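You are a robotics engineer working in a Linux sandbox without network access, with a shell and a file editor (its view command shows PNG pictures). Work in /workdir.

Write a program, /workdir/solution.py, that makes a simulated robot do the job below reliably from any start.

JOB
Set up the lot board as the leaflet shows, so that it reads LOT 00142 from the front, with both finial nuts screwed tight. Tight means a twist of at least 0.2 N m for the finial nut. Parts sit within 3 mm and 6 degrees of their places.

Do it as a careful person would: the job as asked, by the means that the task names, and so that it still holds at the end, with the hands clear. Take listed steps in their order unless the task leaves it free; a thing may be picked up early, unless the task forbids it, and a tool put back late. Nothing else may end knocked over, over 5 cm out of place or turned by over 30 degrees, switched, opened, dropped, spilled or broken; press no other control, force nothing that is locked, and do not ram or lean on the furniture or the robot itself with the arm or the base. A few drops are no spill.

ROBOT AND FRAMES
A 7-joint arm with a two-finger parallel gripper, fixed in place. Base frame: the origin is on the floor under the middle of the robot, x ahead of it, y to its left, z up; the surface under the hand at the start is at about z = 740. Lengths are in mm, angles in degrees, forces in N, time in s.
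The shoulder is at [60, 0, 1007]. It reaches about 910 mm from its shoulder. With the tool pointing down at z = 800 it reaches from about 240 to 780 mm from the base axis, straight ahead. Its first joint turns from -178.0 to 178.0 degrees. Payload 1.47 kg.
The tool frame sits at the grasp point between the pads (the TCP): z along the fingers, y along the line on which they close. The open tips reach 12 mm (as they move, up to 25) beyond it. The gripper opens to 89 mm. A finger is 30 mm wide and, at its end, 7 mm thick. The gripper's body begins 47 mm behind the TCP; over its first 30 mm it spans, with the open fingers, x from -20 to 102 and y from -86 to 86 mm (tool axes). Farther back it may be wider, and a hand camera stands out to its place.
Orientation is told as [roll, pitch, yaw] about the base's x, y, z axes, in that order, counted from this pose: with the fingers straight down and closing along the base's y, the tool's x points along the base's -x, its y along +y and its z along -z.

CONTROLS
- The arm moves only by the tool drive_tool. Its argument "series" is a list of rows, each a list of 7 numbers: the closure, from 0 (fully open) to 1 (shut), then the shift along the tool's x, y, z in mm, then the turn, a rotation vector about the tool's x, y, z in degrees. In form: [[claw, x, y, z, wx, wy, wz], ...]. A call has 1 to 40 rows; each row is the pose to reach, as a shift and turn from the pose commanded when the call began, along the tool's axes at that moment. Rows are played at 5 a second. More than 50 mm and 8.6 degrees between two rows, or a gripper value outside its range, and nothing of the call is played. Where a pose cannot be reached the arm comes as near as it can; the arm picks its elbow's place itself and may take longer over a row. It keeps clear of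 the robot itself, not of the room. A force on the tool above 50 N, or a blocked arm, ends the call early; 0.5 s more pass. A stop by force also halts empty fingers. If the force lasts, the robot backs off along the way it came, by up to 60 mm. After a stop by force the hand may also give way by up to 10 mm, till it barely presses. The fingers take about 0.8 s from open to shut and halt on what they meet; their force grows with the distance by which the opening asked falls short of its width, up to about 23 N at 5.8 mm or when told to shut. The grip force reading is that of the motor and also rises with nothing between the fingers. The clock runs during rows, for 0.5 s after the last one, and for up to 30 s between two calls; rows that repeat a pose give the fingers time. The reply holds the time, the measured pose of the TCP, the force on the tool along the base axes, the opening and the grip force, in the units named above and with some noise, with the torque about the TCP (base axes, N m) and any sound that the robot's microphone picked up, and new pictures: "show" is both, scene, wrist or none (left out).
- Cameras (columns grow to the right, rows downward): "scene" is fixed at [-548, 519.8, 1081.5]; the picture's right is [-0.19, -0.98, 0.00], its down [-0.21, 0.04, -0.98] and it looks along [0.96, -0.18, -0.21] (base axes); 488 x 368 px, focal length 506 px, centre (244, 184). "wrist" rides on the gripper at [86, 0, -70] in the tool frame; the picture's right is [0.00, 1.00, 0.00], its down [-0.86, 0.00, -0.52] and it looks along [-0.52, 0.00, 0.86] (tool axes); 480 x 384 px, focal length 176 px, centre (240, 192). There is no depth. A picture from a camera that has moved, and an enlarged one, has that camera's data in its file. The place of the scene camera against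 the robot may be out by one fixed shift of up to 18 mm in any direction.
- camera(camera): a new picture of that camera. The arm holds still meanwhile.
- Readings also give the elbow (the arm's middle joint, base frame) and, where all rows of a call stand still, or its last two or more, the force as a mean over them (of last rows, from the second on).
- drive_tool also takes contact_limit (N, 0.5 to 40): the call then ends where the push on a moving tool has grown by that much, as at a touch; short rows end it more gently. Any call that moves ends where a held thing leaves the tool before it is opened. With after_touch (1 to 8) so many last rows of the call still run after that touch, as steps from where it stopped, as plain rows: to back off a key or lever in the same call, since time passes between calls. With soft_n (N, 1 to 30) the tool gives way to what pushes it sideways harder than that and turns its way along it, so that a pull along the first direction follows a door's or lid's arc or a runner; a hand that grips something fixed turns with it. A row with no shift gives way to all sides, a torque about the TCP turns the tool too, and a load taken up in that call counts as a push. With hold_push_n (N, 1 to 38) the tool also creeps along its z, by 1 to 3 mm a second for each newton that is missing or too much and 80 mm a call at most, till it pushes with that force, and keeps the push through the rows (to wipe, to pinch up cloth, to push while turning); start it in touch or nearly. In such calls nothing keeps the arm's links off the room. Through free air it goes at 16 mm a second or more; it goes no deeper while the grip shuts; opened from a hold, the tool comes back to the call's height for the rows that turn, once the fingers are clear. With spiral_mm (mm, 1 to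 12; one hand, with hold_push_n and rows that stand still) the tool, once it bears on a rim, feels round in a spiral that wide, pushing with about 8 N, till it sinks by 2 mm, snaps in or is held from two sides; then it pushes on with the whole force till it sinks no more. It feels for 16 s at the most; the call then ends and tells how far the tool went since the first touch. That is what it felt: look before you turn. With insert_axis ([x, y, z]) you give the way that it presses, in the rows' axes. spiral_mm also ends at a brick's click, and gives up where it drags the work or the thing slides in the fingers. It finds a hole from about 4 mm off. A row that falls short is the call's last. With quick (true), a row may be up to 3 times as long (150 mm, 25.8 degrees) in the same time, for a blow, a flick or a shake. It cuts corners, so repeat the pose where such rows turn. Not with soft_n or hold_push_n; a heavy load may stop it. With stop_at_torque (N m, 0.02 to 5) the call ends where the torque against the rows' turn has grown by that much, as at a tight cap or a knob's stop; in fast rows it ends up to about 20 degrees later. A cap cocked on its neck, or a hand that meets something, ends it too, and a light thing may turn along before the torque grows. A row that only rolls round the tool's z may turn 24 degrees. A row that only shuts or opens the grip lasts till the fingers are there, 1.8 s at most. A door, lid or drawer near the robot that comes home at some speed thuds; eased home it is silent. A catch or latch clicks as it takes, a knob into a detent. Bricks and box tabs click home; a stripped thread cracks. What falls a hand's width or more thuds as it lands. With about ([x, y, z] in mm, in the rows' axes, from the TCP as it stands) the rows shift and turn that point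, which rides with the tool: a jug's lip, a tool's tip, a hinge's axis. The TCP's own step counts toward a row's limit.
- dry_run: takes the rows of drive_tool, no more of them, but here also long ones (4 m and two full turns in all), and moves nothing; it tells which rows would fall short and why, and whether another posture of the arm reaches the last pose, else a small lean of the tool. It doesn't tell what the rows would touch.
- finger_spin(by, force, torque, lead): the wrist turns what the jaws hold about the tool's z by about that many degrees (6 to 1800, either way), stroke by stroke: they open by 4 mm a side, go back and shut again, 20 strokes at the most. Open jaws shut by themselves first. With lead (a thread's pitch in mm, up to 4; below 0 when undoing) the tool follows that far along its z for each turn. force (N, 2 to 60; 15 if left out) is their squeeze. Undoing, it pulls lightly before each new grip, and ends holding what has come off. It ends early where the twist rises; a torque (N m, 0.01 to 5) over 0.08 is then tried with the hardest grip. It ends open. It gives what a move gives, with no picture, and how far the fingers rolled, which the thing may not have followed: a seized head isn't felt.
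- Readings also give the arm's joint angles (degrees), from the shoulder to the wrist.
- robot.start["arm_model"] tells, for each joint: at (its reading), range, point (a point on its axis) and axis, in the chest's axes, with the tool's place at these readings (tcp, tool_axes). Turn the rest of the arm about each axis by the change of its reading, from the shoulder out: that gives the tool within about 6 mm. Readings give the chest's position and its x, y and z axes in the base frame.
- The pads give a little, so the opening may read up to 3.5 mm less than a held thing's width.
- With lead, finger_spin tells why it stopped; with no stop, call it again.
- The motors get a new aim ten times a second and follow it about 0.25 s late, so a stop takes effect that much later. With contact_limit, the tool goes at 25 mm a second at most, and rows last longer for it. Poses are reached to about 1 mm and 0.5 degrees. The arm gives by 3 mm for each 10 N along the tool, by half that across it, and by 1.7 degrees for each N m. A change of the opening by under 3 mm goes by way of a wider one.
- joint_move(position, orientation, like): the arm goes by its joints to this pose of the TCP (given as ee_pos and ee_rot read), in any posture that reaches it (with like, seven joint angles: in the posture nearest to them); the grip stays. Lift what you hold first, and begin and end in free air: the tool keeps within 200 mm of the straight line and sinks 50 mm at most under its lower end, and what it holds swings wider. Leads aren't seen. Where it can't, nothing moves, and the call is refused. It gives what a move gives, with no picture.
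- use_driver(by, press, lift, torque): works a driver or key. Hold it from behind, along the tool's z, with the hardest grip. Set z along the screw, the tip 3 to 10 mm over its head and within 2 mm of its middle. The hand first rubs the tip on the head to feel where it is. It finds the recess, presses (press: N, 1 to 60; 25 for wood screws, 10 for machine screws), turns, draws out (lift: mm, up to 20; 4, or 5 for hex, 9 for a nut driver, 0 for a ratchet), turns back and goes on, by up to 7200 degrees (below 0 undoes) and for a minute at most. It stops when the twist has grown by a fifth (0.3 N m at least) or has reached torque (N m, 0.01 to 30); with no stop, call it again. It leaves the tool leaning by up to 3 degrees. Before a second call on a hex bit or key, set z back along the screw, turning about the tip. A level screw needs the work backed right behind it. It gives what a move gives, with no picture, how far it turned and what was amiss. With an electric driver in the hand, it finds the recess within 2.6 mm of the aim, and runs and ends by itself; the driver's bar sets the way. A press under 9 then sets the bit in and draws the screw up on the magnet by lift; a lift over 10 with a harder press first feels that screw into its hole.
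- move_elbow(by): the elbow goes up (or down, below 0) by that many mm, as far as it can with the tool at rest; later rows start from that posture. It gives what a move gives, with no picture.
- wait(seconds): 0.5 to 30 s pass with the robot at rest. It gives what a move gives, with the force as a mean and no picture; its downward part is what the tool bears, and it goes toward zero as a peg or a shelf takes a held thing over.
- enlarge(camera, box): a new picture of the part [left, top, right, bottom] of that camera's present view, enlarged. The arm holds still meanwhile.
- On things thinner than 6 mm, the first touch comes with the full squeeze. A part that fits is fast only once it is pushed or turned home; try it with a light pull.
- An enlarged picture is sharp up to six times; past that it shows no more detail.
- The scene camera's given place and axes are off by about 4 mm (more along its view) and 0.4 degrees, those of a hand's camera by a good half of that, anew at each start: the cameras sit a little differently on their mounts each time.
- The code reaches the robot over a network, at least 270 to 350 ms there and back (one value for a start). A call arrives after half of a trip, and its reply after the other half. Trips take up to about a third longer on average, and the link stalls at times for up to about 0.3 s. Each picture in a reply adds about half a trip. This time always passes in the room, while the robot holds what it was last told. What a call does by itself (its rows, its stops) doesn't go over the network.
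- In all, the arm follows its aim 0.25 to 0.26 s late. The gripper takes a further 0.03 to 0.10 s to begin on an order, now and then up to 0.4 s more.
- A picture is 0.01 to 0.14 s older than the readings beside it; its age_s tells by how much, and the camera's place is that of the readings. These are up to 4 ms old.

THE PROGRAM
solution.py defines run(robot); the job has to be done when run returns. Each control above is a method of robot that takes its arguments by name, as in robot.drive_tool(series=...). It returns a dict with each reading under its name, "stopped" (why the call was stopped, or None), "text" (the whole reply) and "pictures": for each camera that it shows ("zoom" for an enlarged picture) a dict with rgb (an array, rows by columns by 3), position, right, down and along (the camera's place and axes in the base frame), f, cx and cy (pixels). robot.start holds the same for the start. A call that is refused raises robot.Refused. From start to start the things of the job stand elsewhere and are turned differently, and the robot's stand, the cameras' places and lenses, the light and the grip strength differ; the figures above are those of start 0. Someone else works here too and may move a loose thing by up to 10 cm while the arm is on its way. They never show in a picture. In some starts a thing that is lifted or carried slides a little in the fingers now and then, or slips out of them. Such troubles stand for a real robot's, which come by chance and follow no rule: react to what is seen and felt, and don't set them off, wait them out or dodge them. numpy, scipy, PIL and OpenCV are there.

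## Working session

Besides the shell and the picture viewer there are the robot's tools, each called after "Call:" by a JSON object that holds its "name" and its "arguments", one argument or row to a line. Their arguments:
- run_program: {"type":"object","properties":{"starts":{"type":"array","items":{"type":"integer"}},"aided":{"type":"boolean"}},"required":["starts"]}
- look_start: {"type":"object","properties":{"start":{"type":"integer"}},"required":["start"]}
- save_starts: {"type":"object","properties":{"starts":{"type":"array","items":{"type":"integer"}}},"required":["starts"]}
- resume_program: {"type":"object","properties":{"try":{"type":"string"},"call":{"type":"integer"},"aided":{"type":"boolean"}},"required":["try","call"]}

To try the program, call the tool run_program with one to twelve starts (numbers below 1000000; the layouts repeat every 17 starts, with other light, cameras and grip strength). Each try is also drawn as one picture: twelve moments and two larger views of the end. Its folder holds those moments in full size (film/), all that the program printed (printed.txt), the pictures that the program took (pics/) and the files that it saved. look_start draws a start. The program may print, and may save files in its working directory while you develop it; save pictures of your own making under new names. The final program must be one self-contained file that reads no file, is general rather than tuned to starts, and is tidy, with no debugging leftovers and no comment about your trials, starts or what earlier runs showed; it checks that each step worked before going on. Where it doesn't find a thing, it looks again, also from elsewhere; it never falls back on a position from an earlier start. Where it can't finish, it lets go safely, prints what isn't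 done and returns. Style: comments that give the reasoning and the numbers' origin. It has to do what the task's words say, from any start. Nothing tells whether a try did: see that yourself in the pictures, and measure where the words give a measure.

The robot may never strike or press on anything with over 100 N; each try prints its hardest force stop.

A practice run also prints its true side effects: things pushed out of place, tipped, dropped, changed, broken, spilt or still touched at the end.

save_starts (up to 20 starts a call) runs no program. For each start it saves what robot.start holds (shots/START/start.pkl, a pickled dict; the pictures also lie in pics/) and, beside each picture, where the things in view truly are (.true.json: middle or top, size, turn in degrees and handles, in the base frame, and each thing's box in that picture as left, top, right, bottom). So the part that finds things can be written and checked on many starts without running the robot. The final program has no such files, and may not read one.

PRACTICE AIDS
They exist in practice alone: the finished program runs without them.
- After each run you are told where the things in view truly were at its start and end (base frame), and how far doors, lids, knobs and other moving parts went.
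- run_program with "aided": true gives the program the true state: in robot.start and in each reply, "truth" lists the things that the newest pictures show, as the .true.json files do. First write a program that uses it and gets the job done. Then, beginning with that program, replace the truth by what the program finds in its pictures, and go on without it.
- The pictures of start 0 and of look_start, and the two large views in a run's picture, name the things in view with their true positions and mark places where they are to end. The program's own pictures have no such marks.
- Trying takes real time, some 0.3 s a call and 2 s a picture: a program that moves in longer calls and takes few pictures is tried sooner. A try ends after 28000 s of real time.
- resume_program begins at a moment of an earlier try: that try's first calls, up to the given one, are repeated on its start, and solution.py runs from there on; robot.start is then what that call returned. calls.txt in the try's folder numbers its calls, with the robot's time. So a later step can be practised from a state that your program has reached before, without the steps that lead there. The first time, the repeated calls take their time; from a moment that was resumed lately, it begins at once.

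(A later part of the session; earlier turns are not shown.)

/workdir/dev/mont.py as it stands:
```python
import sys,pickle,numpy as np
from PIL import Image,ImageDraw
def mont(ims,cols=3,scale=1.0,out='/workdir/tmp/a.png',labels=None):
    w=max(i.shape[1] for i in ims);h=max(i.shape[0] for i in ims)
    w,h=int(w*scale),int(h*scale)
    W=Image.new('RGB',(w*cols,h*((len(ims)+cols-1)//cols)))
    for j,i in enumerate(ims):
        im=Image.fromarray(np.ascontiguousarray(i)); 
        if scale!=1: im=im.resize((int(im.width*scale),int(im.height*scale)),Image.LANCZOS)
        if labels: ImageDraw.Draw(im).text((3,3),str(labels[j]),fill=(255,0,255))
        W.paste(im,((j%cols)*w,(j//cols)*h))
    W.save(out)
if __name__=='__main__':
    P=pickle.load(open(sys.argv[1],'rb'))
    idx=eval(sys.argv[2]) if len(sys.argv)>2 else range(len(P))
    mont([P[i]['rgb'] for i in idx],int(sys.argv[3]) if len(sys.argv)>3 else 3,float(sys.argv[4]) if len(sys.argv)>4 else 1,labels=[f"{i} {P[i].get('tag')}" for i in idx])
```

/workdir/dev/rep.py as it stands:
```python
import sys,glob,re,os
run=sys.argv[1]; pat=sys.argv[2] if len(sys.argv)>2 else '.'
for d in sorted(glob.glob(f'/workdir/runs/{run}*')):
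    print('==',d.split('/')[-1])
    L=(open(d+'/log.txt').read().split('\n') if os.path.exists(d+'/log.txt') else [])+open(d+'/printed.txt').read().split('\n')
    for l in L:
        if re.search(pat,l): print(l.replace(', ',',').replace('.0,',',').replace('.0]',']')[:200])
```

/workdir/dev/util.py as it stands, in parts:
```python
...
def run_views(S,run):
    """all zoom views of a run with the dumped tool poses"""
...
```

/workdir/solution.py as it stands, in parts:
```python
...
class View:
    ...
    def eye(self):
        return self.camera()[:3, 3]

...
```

Call:
{"name": "run_program", "arguments": {
  "starts": [66,62],
  "aided": true
}}

```text
start 66: the program ran to its end; ended at 1548 s after 695 calls; force stops 0; side effects: none; picture: runs/028_start66/film.png
truly, at the start (base frame, mm): lot board frame middle [440.0, 326.0, 809.0], turned -36.0 degrees; number zero tile middle [179.0, 481.0, 782.0], turned -28.0 degrees; number zero tile middle [727.0, -2.0, 782.0], turned -37.0 degrees; number one tile middle [593.0, 100.0, 782.0], turned -37.0 degrees; number four tile middle [129.0, 507.0, 782.0], turned -28.0 degrees; number two tile middle [637.0, 66.0, 782.0], turned -37.0 degrees; header bar middle [334.0, 209.0, 754.0], turned -62.0 degrees; finial nut middle [138.0, 321.0, 757.0], turned 149.0 degrees; finial nut middle [447.0, 31.0, 757.0], turned 165.0 degrees; number nine tile middle [682.0, 32.0, 782.0], turned -37.0 degrees; tile holder middle [660.0, 49.0, 752.0], turned -37.0 degrees
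truly, at the end (base frame, mm): lot board frame middle [440.0, 326.0, 809.0], turned -36.0 degrees; number zero tile middle [249.0, 459.0, 800.0], turned -31.0 degrees; number zero tile middle [359.0, 384.0, 800.0], turned -36.0 degrees; number one tile middle [593.0, 100.0, 782.0], turned -37.0 degrees; number four tile middle [130.0, 508.0, 782.0], turned -28.0 degrees; number two tile middle [637.0, 66.0, 782.0], turned -37.0 degrees; header bar middle [334.0, 209.0, 754.0], turned -62.0 degrees; finial nut middle [138.0, 321.0, 757.0], turned 149.0 degrees; finial nut middle [447.0, 31.0, 757.0], turned 165.0 degrees
Trying again: forced drop.
Trying again: the tile 0 won't stand.
Trying again: forced drop.
Trying again: the arm fell short of a pose.
Trying again: the arm fell short of a pose.
Trying again: the arm fell short of a pose.
Trying again: the arm fell short of a pose.
Trying again: the arm fell short of a pose.
Trying again: the arm fell short of a pose.
Trying again: the arm fell short of a pose.
Stopped: the step has failed eight times. Not done: tile 0 in slot 2, tile 1 in slot 3, tile 4 in slot 4, tile 2 in slot 5, reading the number, the header bar, the left finial nut, the right finial nut.

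start 62: the program ran to its end; ended at 1304 s after 638 calls; force stops 0; side effects: none; picture: runs/028_start62/film.png
truly, at the start (base frame, mm): lot board frame middle [370.0, 463.0, 809.0], turned -51.0 degrees; number zero tile middle [94.0, 663.0, 782.0], turned -29.0 degrees; number zero tile middle [662.0, 171.0, 782.0], turned -39.0 degrees; number one tile middle [532.0, 278.0, 782.0], turned -39.0 degrees; number four tile middle [45.0, 690.0, 782.0], turned -29.0 degrees; number two tile middle [575.0, 242.0, 782.0], turned -39.0 degrees; header bar middle [283.0, 366.0, 754.0], turned 125.0 degrees; finial nut middle [149.0, 387.0, 757.0], turned 91.0 degrees; finial nut middle [379.0, 169.0, 757.0], turned -154.0 degrees; number seven tile middle [143.0, 636.0, 782.0], turned -29.0 degrees; tile holder middle [94.0, 663.0, 752.0], turned -29.0 degrees
truly, at the end (base frame, mm): lot board frame middle [370.0, 463.0, 809.0], turned -51.0 degrees; number zero tile middle [339.0, 502.0, 800.0], turned -51.0 degrees; number zero tile middle [307.0, 540.0, 800.0], turned -51.0 degrees; number one tile middle [472.0, 366.0, 800.0], turned -44.0 degrees; number four tile middle [45.0, 690.0, 782.0], turned -29.0 degrees; number two tile middle [575.0, 242.0, 782.0], turned -39.0 degrees; header bar middle [283.0, 366.0, 754.0], turned 125.0 degrees; finial nut middle [149.0, 387.0, 757.0], turned 91.0 degrees; finial nut middle [379.0, 169.0, 757.0], turned -154.0 degrees
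Trying again: forced drop.
Trying again: forced drop.
Trying again: the arm fell short of a pose.
Trying again: forced drop.
Trying again: the tile 1 isn't to be seen.
Trying again: the tile 1 isn't to be seen.
Trying again: the tile 1 isn't to be seen.
Trying again: the tile 1 isn't to be seen.
Trying again: the tile 1 isn't to be seen.
Trying again: the tile 1 isn't to be seen.
Trying again: the tile 1 isn't to be seen.
Stopped: the step has failed eight times. Not done: tile 1 in slot 3, tile 4 in slot 4, tile 2 in slot 5, reading the number, the header bar, the left finial nut, the right finial nut.
```

```bash
cd /workdir; python3 dev/rep.py 028_start66 '.' | sed -n '/FORCED/,$p' | cut -c1-190 | grep -v "spot\|loose" | head -110
```

```text
FORCED tile 0 17 24 [388.15,374.35,915.7,-35.9]
TROUBLE forced drop [387.9,374.2,968,-35.9] 101.8
  measure tile 0 [359.28,385.45,764,-36.01] 0.82 0.08 [-0,-0.17,0] true [92.69,55.69,-44,0.01]
  measure tile 0 [399.6,356.11,764,-36.01] 0.84 0.0 [-0.14,-0.2,0] true [42.83,55.72,-44,0.01]
  measure tile 0 [395.42,365.52,746,152.48] 0.64 0.0 [-10.52,5.26,-0] true [-58.64,-42.37,-26,171.52]
  patches [227,117,3592] [471,377,2260] [337,367,1992] [124,263,1300]
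  examine tile 0 [217.23,87.71,779.82] [0.28,0.44,-0.86] 0.14 0.44 true [-336.45,-75,-150.1,-51.85]
  examine tile 0 [466.73,376.5,755.36] [0.02,0.93,0.36] 0.77 0.83 true [0.52,0.5,0.45,-2.65]
  face [0.87,1.42] [0.45,0,-0.54]
  tip 231.24 40.0 leans [15.05,6.29] rest [-0,-1,0] roll 169.12 -12.36 end [380.36,505.68,766.24,-110] 0.29
  gripped 40.1 [0.08,-0.23,-0.78,-0.2,-0.1,0.01] [0.1,0.1,2.4]
  joints [39.6,43.4,6.7,80.6,-8.1,71.2,174.7] true [-0.63,26.57,10.87,177.92]
  joints [32.3,48.9,34.5,86.2,-30.8,61,5.5] [-0.38,0.22,-4.35,-0.02,0.14,-0.2] 40.1
  patches [386,523,2532] [342,430,816]
  examine tile 0 [386.77,522,742.6] [0,1,-0.03] 0.68 0.85 true [0.38,0.36,-1.21,-172.92]
  face [0.38,0.67] [-0.29,0,0.71]
  tip 22.13 40.0 leans [0.81,0.81] rest [-0,-1,0] roll -11.47 -130.07 end [471.1,149.05,764.95,-30] 29.86
  gripped 40.0 [0.27,0.11,-0.75,-0.4,0,-0.34] [0,0.4,2.9]
  joints [30.6,50.3,39,82.6,-34.7,59.2,7.2] true [1.32,29.66,1.61,-104.02]
  joints [-33.4,24.3,51.4,134.3,-34.4,34.7,-105] [0.22,-0.42,-4.65,-0.2,-0.2,0.2] 40.0
  patches [416,-81,5576] [487,139,2568] [214,168,1108] [162,229,644]
stand up [-48.9,14.3,70.8,96.8,0.9,89.5,-127.2] 519.5
  examine tile 0 [404.08,-86.1,834.03] [0.04,0.8,-0.6] 0.11 0.57 true [-133.92,-189.74,-110.39,115.95]
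  examine tile 0 [487.42,141.15,744.24] [-0.03,1,-0.02] 0.74 0.88 true [1.74,-1.19,0.66,121.38]
  face [0.65,1.27] [-0.92,0,0.28]
  tip 23.44 40.0 leans [0.81,0.81] rest [-0,-1,0] roll -129.52 -11.64 end [391.89,538.72,764.95,-110] 0.13
  gripped 40.0 [-0.21,0.04,-0.55,-0.3,-0.1,-0.34] [-0.4,-0.1,0.2]
  joints [19.4,11.1,0.7,135.4,0,33.2,-129.9] true [2.63,29.19,-0.13,-89.71]
  joints [52.6,45.9,7.6,84.4,-6.9,50.3,-7.9] [0.39,-0.02,-0.55,0.1,-0.2,-0.2] 40.0
  patches [386,524,2516] [340,431,804]
  examine tile 0 [386.33,523.16,743.02] [0.04,1,-0.01] 0.78 0.85 true [0.25,-0.04,-0.26,-106.75]
  face [0.39,0.68] [-0.23,0,0.85]
  tip 22.13 40.0 leans [0.81,0.81] rest [-0,-1,0] roll -11.37 -129.74 end [470.92,151.68,764.95,-30] 23.67
  gripped 40.1 [0.16,-0.02,0.45,0.2,-0,-0.06] [-0.4,-0.5,0]
  joints [51.2,43.5,9.5,83.7,-7.9,53.4,-6.8] true [-0.8,30.2,0.9,90.18]
  joints [13.5,15.4,6.5,135.5,-3.7,29.2,-127.1] [-0.72,0.33,-2.65,0,-0.1,-0] 40.1
  patches [417,-79,5500] [489,142,2544] [214,169,1016] [163,228,656]
  examine tile 0 [402.57,-83.03,835.99] [0.03,0.82,-0.57] 0.12 0.59 true [-123.46,-191.53,-121.08,113.37]
  examine tile 0 [487.74,143.47,741.96] [-0,1,-0.01] 0.87 0.89 true [1.14,1.04,-0.98,157.43]
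  face [0.66,1.28] [-0.21,0,-0.54]
  tip 23.44 40.0 leans [0.81,0.81] rest [-0,-1,0] roll -129.56 -11.61 end [391.59,538.79,764.95,-110] 0.13
  gripped 40.1 [0.14,-0.09,-0.45,0,-0.1,0.37] [-0.3,-0.8,0.6]
  joints [10.2,11.3,10,135.2,-3.7,33.6,-126.5] true [0.07,29.9,1.05,0.5]
  joints [47.2,46.5,14.8,84,-13.7,51.7,-3.8] [0.11,-0.03,-3.75,0.1,-0.4,0] 40.1
  patches [385,522,2504] [340,431,760]
  examine tile 0 [385.34,521.2,743] [-0.01,1,0.01] 0.8 0.86 true [0.1,-0.01,1.25,-151.57]
  face [0.68,0.38] [-0.36,0,-0.43]
  tip 22.13 40.0 leans [0.81,0.81] rest [-0,-1,0] roll -11.38 147.26 end [473.84,128.58,764.95,50] 25.06
  gripped 40.2 [0.33,0.01,-0.05,-0.2,-0.1,-0.07] [0.1,-0.6,0.6]
  joints [44.8,44.1,18.2,84.2,-15.9,54.3,-2.3] true [-0.49,30.6,1.45,-89.76]
  joints [24.3,15.1,-6.6,136.6,3.8,28.4,144.7] [-0.46,0.57,-0.05,-0.1,-0.1,0.2] 40.2
TROUBLE the tile 0 won't stand [472.7,128.3,804.1,50.3] 601.4
  patches [437,-72,4044] [487,144,2516] [214,164,1376] [150,235,1304] [399,-37,448]
  examine tile 0 [434.38,-94.02,790.28] [0.35,0.94,-0.02] 0.07 0.52 true [197.64,-126.99,-76.74,167.41]
  examine tile 0 [485.97,144.05,743.1] [-0.03,1,-0] 0.72 0.85 true [-0.7,-0.12,-0.79,-89.48]
  face [0.66,0.26] [0.15,0,0.68]
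  tip 22.36 40.0 leans [0.81,0.81] rest [-0,-1,0] roll -32.07 39.89 end [186.69,346.07,764.95,-150] 20.91
  gripped 40.3 [-0.36,-0.01,-0.35,-0.2,0.1,-0.16] [0.3,0.7,-0.3]
  joints [38.9,11.8,-20.6,135.1,7.2,33.8,-37.3] true [0.94,31.1,-1.11,90.08]
  joints [57.1,5.9,12.3,150.1,-3.5,24.3,42.5] [-0.39,0.31,-0.45,-0.2,-0,-0] 40.3
  patches [312,38,3436] [197,353,3252]
  examine tile 0 [266.41,48.73,757.34] [0.6,0.79,-0.16] 0.1 0.19 true [-249.59,149.05,-111.74,-106.42]
  examine tile 0 [197.75,353.75,743.48] [0.03,1,0.01] 0.73 0.86 true [-1.16,-0.43,-1.53,111.37]
  face [0.9,0.47] [0.63,-0,-0.95]
  tip 22.43 40.0 leans [0.81,0.81] rest [-0,-1,0] roll 38.9 88.44 end [484.84,141.69,764.95,110] 13.73
  gripped 40.0 [-0.27,0.37,-0.05,-0.3,-0.3,-0.18] [-0.2,-0.6,-0.1]
  joints [40.5,2.6,28.1,147.2,-2.6,31,40.7] true [0.9,29.91,-0.89,90.05]
  joints [13.1,16.6,5.1,133.7,-2.5,29.6,90] [-0.4,0.21,-2.55,0.2,-0.2,-0.1] 40.0
  measure tile 0 [498.21,164.84,746,142.38] 0.22 0.59 [1.45,8.31,-0] true [-2.08,25.97,-39,57.62]
  patches [415,-61,4272] [485,143,2472] [212,173,872] [395,-14,768]
  examine tile 0 [415.91,-47.33,857.13] [-0.36,0.43,0.83] 0.06 0.59 true [208.28,63.61,-80.36,167.87]
  examine tile 0 [484.95,144.38,742.69] [0.02,1,-0.01] 0.91 0.87 true [-1.36,0.34,0.97,59.02]
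  face [1.59,0.82] [0.4,-0,0.13]
  tip 0.05 40.0 leans [30.01,60] rest [0,0,1] roll 89.58 90.68 end [361.37,536.56,769.87,150] 7.87
  gripped 40.2 [-0.24,-0.38,-0.36,-0.07,0.3,0.23] [0.4,0,0.8]
  joints [14.9,17.3,-6.8,126.7,41.4,51.1,47.6] true [0.94,30.4,2.26,90.13]
  joints [77.6,60.8,2.4,70,-57.5,84,134.6] [-0.44,0.15,0.79,0.59,-0.2,-0.05] 40.2
  patches [415,508,2460] [109,270,1928]
  examine tile 0 [414.95,507.58,742.23] [-0,1,-0.01] 0.8 0.9 true [-1.84,0.76,-0.05,-16.48]
  face [1.46,0.79] [-0.1,-0,0.15]
  tip -1.1 40.0 leans [30.01,60] rest [0,0,1] roll 85.24 -110.41 end [472.01,146.61,769.87,-50] 207.12
  gripped 39.8 [-0.08,0.43,0.12,0.03,0.2,-0.12] [-0.8,-1.2,0.1]
  joints [40.6,45.9,7.7,81.4,26.2,63.3,61.8] true [0.34,29.3,-0.02,-89.41]
  joints [8.1,43.9,-11.5,100,46.2,90.8,-157.5] [1.64,-0.17,-2.6,0.17,0.1,-0.1] 39.8
  patches [143,240,2000] [460,160,912] [209,175,696]
  examine tile 0 [143.16,240.28,776] [0,0,1] 0.0 0.25 true [85.84,214.72,6,-28]
  examine tile 0 [454.78,166.63,775.92] [0.01,-0.04,1] 0.56 0.42 true [0.11,2.03,0.16,-179.82]
  face [0.03,0.03] [-0.47,-0,2.04]
  face [1.09,0.63] [1.88,0,-2.82]
  grip tile 0 56.15 -0.94 4.79 31.72 roll -16.99 88.29
  measure tile 0 [456.71,166.04,740,39.84] 1.0 1.0 [1.1,-1.69,0] true [-1.21,-0.34,-0,0.16]
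  last look 1.0 [0.07,0.19]
  gripped 5.9 [0.19,0.09,-0.19,0.05,-0.2,0.13] [-0.3,0.3,-0.1]
  frame [440.33,326.41,740,-36.03] 0.87 [0.27,-0.27,-0.02]
  true [-0.95,-0.23,0.1,-0.13]
  aim False [[-0.4,-0.59],[-0.54,-0.77]]
  lowered 24.0 [[0.22,-1.43],[0.33,-1.28]] [0.1,-0.6,0] [0,-0.04,-0.01]
  pressed -0.2 [0.2,0.2,0.3]
 holder [180.56,481.39,740,152.1] 0.71 [('7',-56),('0',0),('4',56)]
ink 0.27 False
  grip tile 0 52.5 -1.0 1.93 85.05 roll -76.16 -97.65
  measure tile 0 [179.17,482.15,746,-27.9] 1.0 1.0 [-1.58,0.03,0] true [0.39,-1.1,0,-0.1]
  last look 1.0 [-0.39,-0.63]
  gripped 5.9 [-0.53,0.56,-0.8,-0.1,0.1,-0.1] [0.2,-0.4,0.7]
FORCED tile 0 4 10 [359.89,388.23,914.6,-34.5]
TROUBLE forced drop [360.5,387.7,967.9,-34.5] 1084.7
  measure tile 0 [352.37,390.01,746,152.1] 0.88 0.0 [7.47,0.37,0] true [-8.67,2.21,18,171.9]
  patches [94,282,3484] [216,128,2708] [323,375,1568]
  examine tile 0 [54.26,305.2,732.39] [0.03,1,0.02] 0.29 0.24 true [-195.27,53.98,91.01,47.41]
  examine tile 0 [205.65,98.65,780.91] [-0.05,0.45,-0.89] 0.09 0.45 true [-324.19,-11.27,-8.56,-101.68]
```

```bash
cd /workdir && python3 dev/rep.py 028_start66 '.' | sed -n '/FORCED tile 0 4/,$p' | cut -c1-190 | grep -v "loose\|^[a-z_]*:\|^joint\|^chest" | sed -n 6,40p; echo; python3 dev/rep.py 028_start62 '.' | sed -n '/FORCED/,$p' | cut -c1-170 | grep -v "spot\|loose\|^[a-z_]*:\|^joint\|^chest\|holder\|^ink\|aim\|last look\|  frame" | head -70; cat > dev/t37.py <<'E'
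import sys; sys.path.insert(0,'/workdir'); sys.path.insert(0,'/workdir/dev')
import solution as S, numpy as np
from util import *
ims=[];lab=[]
for run,near in (('028_start66',(330,390)),('028_start62',(470,366))):
    V=run_views(S,run)
    sel=[(i,v) for i,v in enumerate(V) if i>len(V)*.6 and 300<v.f<800 and abs(v.eye()[2]-1043)<5 and np.linalg.norm(v.eye()[:2]-near)<170][-3:]
    for i,v in sel: ims.append(v.rgb); lab.append(f'{run} {i}')
mont(ims,3,labels=lab)
E
python3 dev/t37.py
```

```text
  examine tile 0 [205.65,98.65,780.91] [-0.05,0.45,-0.89] 0.09 0.45 true [-324.19,-11.27,-8.56,-101.68]
  examine tile 0 [319.51,350.05,740.91] [-0.01,1,-0.06] 0.12 0.16 true [-35,56.44,-42.34,-135.74]
  patches [113,270,1964] [349,426,1296]
  examine tile 0 [74.28,295.87,737.47] [0.22,0.98,-0] 0.2 0.24 true [-174.14,85.18,111.83,16.73]
  examine tile 0 [349.44,425.98,776] [0,0,1] 0.0 0.0 true [9.56,-41.98,24,-36]
  patches [242,509,1160] [194,-14,516] [299,-19,456]
  examine tile 0 [254.48,453.84,778.29] [0.01,-0.21,0.98] 0.28 0.11 true [-7.23,-3.04,21.6,-0.31]
  examine tile 0 [253.41,-61.76,759.02] [0.71,0.7,0.05] 0.14 0.33 true [-162.09,175.46,291.48,81.09]
  examine tile 0 [318.48,-29.12,811.41] [0.19,0.92,0.34] 0.25 0.38 true [65.49,63.07,-290.91,-12.68]
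  patches [389,-50,4428] [360,-23,732]
  examine tile 0 [389.79,-27.97,839.84] [-0.04,-0.51,0.86] 0.2 0.36 true [-231.86,79.29,-31.11,96.83]
  examine tile 0 [209.99,57.94,556.23] [-0.16,-0.53,0.83] 0.21 0.28 true [-389.13,-139.61,130.48,80.57]
  patches [410,314,5024]
  examine tile 0 [420,333.65,744.68] [0.02,0.99,-0.12] 0.23 0.35 true [-8.07,45.62,-84.68,110.47]
stand up [0.9,17.7,76,112.4,-33.3,76.8,134.3] 454.79
  patches [309,33,5076] [262,498,1408] [192,19,900] [260,46,580]
  examine tile 0 [256.24,21.48,761.99] [0.05,0.59,-0.81] 0.03 0.38 true [-336.94,-35.54,-71.99,-59.89]
  examine tile 0 [234.48,471.69,783.6] [-0.32,0.02,0.95] 0.23 0.46 true [4.28,-16.13,0.17,5.56]
  examine tile 0 [239.27,4,796.21] [-0.04,0.79,0.61] 0.14 0.49 true [-102.02,200.39,-289.79,56.69]
  patches [258,459,436]
stand up [-58.5,-36,116.5,72.3,16.7,99.4,121.9] 588.96
  examine tile 0 [283.91,454.76,743.1] [-0.07,1,-0.04] 0.23 0.13 true [-19.79,54.48,-33.38,31.23]
  patches [128,246,3916] [213,147,3220] [361,7,1872] [371,-81,888] [409,-32,448]
SHORT time_s: 1346.2
out of reach,approached as far as the arm can: row 11 (row 11: the arm would meet the robot's body; short by 8.0 mm and 2.0 degrees)
TROUBLE the arm fell short of a pose [-13.8,226.4,951.5,160.64] 1346.2
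  measure tile 0 [353.05,389.77,746,152.1] 0.81 0.0 [6.76,0.26,0] true [-7.96,2.31,18,171.9]
  patches [236,124,4672] [98,280,4056] [321,376,1376]
stand up [118.7,-28.6,-58.6,131.7,-35.3,82.4,151.9] 369.02
  examine tile 0 [218.22,125.93,745.27] [-0.15,0.99,-0.02] 0.14 0.29 true [-184.83,32.95,232.73,-126.41]
  examine tile 0 [54.72,262.58,748.68] [-0,0.95,0.3] 0.14 0.46 true [-252.4,45.72,-34.82,68.74]
  examine tile 0 [345.29,388.08,745.12] [-0.03,0.98,-0.19] 0.17 0.27 true [7.19,56.26,0.22,100.08]
  patches [349,426,1168] [631,309,496]
  examine tile 0 [348.53,426.02,776] [0,0,1] 0.0 0.0 true [10.47,-42.02,24,-36]
  examine tile 0 [612.34,304.05,774.01] [0.45,0.88,0.13] 0.17 0.16 true [-116.99,45.56,162.21,-145.14]

FORCED tile 0 12 21 [393.34,496.92,916,-48.8]
TROUBLE forced drop [392.5,497.6,968,-48.8] 98.6
  measure tile 0 [381.23,490.8,746,150.94] 0.25 0.22 [7.62,8.74,-0] true [-143.55,13.82,-28,174.06]
  patches [293,504,4396] [131,302,3204] [505,405,2976]
  examine tile 0 [293.49,504.4,776] [0,0,1] 0.0 0.01 true [-150.49,131.6,6,-29]
  examine tile 0 [75.97,296.98,728.75] [-0.17,0.96,-0.22] 0.07 0.24 true [-220.79,-51.5,-292.8,153.94]
stand up [168.2,-33.2,-117.6,95.3,-12.1,72.6,-98.5] 524.05
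  examine tile 0 [500.41,407.54,752.78] [-0.08,0.96,0.27] 0.93 0.99 true [-1.27,1.34,-0.62,16.33]
  face [0.02,0.01] [0.24,0,-0.09]
  tip 110.77 40.0 leans [15.71,1.12] rest [0,1,0] roll -11.66 -0.44 end [63.8,492.04,765.07,-90] 0.0
  gripped 40.1 [0.12,-0.09,0.31,0.35,0.07,0.18] [0,-0.2,-0.1]
  joints [46.5,54.3,-7.1,61.6,7.2,80.2,-15.8] true [1.84,-26.62,-9.28,17.51]
  joints [80.4,22.6,9,124.4,-6.1,32.6,3.6] [0.01,0.6,-3.33,0.1,0.03,-0.2] 40.1
  patches [64,478,3224]
  examine tile 0 [64.56,479.01,742.38] [0,1,0] 0.94 0.99 true [0.56,0.62,0.99,166.71]
  face [0,0] [0.14,0,0.14]
  tip -2.11 40.0 leans [30.01,60] rest [0,0,1] roll -0.82 -54.76 end [464.78,110.29,799.88,-110] 0.61
  gripped 40.1 [-0.22,0.17,-0.6,-0.39,-0.1,-0.16] [-0.6,0.2,-0.5]
  joints [82,43.2,10.7,82.7,-7,84.9,3.7] true [0.51,-28.9,1.09,-90.49]
  joints [97.3,-49.9,-105.8,148.7,51,16.2,-137.1] [-0.14,0.19,0.91,0.08,-0.1,0.3] 40.1
stand up [90.7,-43.7,-97.3,150.2,51,20.9,-130.9] 273.02
  patches [460,95,2560] [424,26,924]
  examine tile 0 [459.86,95.63,742.38] [-0.01,1,-0] 0.84 0.85 true [-0.34,0.61,-1.34,93.77]
  face [0.76,1.44] [-0.07,0,-0.23]
  tip -1.53 40.0 leans [30.01,60] rest [0,0,1] roll -53.39 54.85 end [104.52,494.03,805.88,-150] 0.61
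  gripped 40.0 [0.51,0.45,-0.22,0.29,-0.2,-0.19] [-0.8,-0.2,0.2]
  joints [52.2,25.8,-27.6,116.7,-10.3,62.5,-39] true [-1.06,30.35,1.45,-74.08]
  joints [68,27.9,38.5,131.4,-97.5,71.1,148.4] [0.04,-1.32,0.03,0.13,0,0.1] 40.0
  patches [247,200,1276] [122,514,436]
  examine tile 0 [268.36,212.87,860.7] [0.34,0.01,0.94] 0.21 0.52 true [-58.52,268.84,-65.12,44.16]
  examine tile 0 [126.49,508.41,775.56] [0,0,1] 0.84 0.56 true [0.76,0.12,0.44,179.68]
  face [0.89,0.56] [0,0,-0.17]
  grip tile 0 52.5 -1.0 1.13 40.93 roll -37.77 -63.5
  measure tile 0 [126.71,508.31,740,-59.68] 1.0 1.0 [0.2,0.14,-0] true [-0.96,-0.27,-0,-0.32]
  gripped 6.2 [0.19,-0.14,-0.5,-0.1,-0.3,0.32] [0.4,-0.6,-0.3]
  true [-0.68,0.08,-5.91,0.2]
  lowered 24.6 [[0.32,0.3],[0.32,0.3]] [0.7,1.8,1.1] [0.09,-0.02,0.04]
  pressed -0.2 [0.3,0.3,1.1]
  grip tile 0 52.5 -1.0 1.47 100.0 roll -63.97 -67.93
  measure tile 0 [94.51,662.04,746,-29.03] 1.0 1.0 [-0.05,-0.12,0] true [-0.91,0.59,0,0.03]
  gripped 6.2 [-0.48,0.56,-0.6,0,-0.2,0.07] [0,0,-0.5]
FORCED tile 0 3 12 [230.73,592.81,915.4,-40.1]
TROUBLE forced drop [231.1,592.5,968.5,-40.1] 456.0
  measure tile 0 [236.12,585.89,746,150.97] 0.18 0.01 [-8.07,-2,0] true [57.84,-29.79,-36,-152.97]
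  patches [200,641,3216] [34,368,2796] [-33,454,2704] [417,773,1420]
  examine tile 0 [200.65,639.32,745.73] [-0.17,0.99,0.01] 0.92 0.99 true [-0.72,0.15,-0.65,87.81]
  face [0.01,0.01] [0.15,-0,-0.19]
  tip 54.31 72.0 leans [15.03,5.2] rest [0,1,0] roll 79.98 -75.69 end [106.64,468.32,760.53,-20] 1.01
  gripped 72.1 [-0.17,-0.59,-0.6,0.17,-0.1,0.11] [-0.3,0,1.9]
  joints [60.2,53.1,20.4,69.8,-1.9,63,76.8] true [3.88,-29.3,-0.42,88.17]
  joints [47.3,27.2,38.6,125.3,-35.4,39.7,-48.1] [-0.51,-0.43,-2.03,0,-0.16,-0] 72.1
  patches [102,469,3168] [-26,398,2508] [-161,379,2356] [-50,484,884] [-107,342,880]
  examine tile 0 [103.02,467.9,741.86] [-0.01,1,0] 0.97 0.99 true [-0.41,1.14,-1.02,-94.69]
  face [0.01,0.01] [0.05,0,0.1]
  tip 9.07 40.0 leans [45.01,45.01] rest [0,0,1] roll 15.01 -112.66 end [240.16,281.02,786.79,-10] 125.63
  gripped 40.1 [0.44,-0.13,-0.13,-0.19,0,0.19] [0.4,0,0.4]
  joints [-40.7,-28.6,134.4,158.4,6.1,-38.3,28.7] true [-2.14,-29.4,-0.33,-89.74]
SHORT time_s: 577.7
out of reach,approached as far as the arm can: row 17 (row 17: joint 6,7 at its end (1 is at the shoulder); short by 11.0 mm and 7.0 degrees)
TROUBLE the arm fell short of a pose [190.7,370.3,954.3,-57.6] 577.7
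  lowered -0.14 [[-0.22,0.8]] [0.2,0,1.6] [0.07,-0.01,0]
  patches [102,469,3188]
stand up [5.6,41.3,111.1,109.6,125.4,-80.6,-114.3] 355.99
  examine tile 0 [103.27,468.9,742.68] [-0,1,0] 0.94 0.99 true [0.63,0.32,0.94,56.54]
  face [0,0] [-0.08,0,-0.12]
  tip -1.96 40.0 leans [30.01,60] rest [0,0,1] roll 14.21 -56.02 end [458.52,99.21,781.88,-110] 3.63
  gripped 40.0 [0.32,-0.51,0.36,0.02,0.1,0.03] [-0.3,0.1,0.3]
  joints [70,37.8,14.7,92.9,-2.2,79.5,14.7] true [0.1,-30.3,0.63,-0.3]
  joints [96.3,-53.1,-109.2,149,45.7,15.4,-136.9] [-0.41,0.14,0.04,0.09,0.1,0.35] 40.0
stand up [90.2,-47.1,-101.1,151,46.3,19.5,-131.4] 272.37
```

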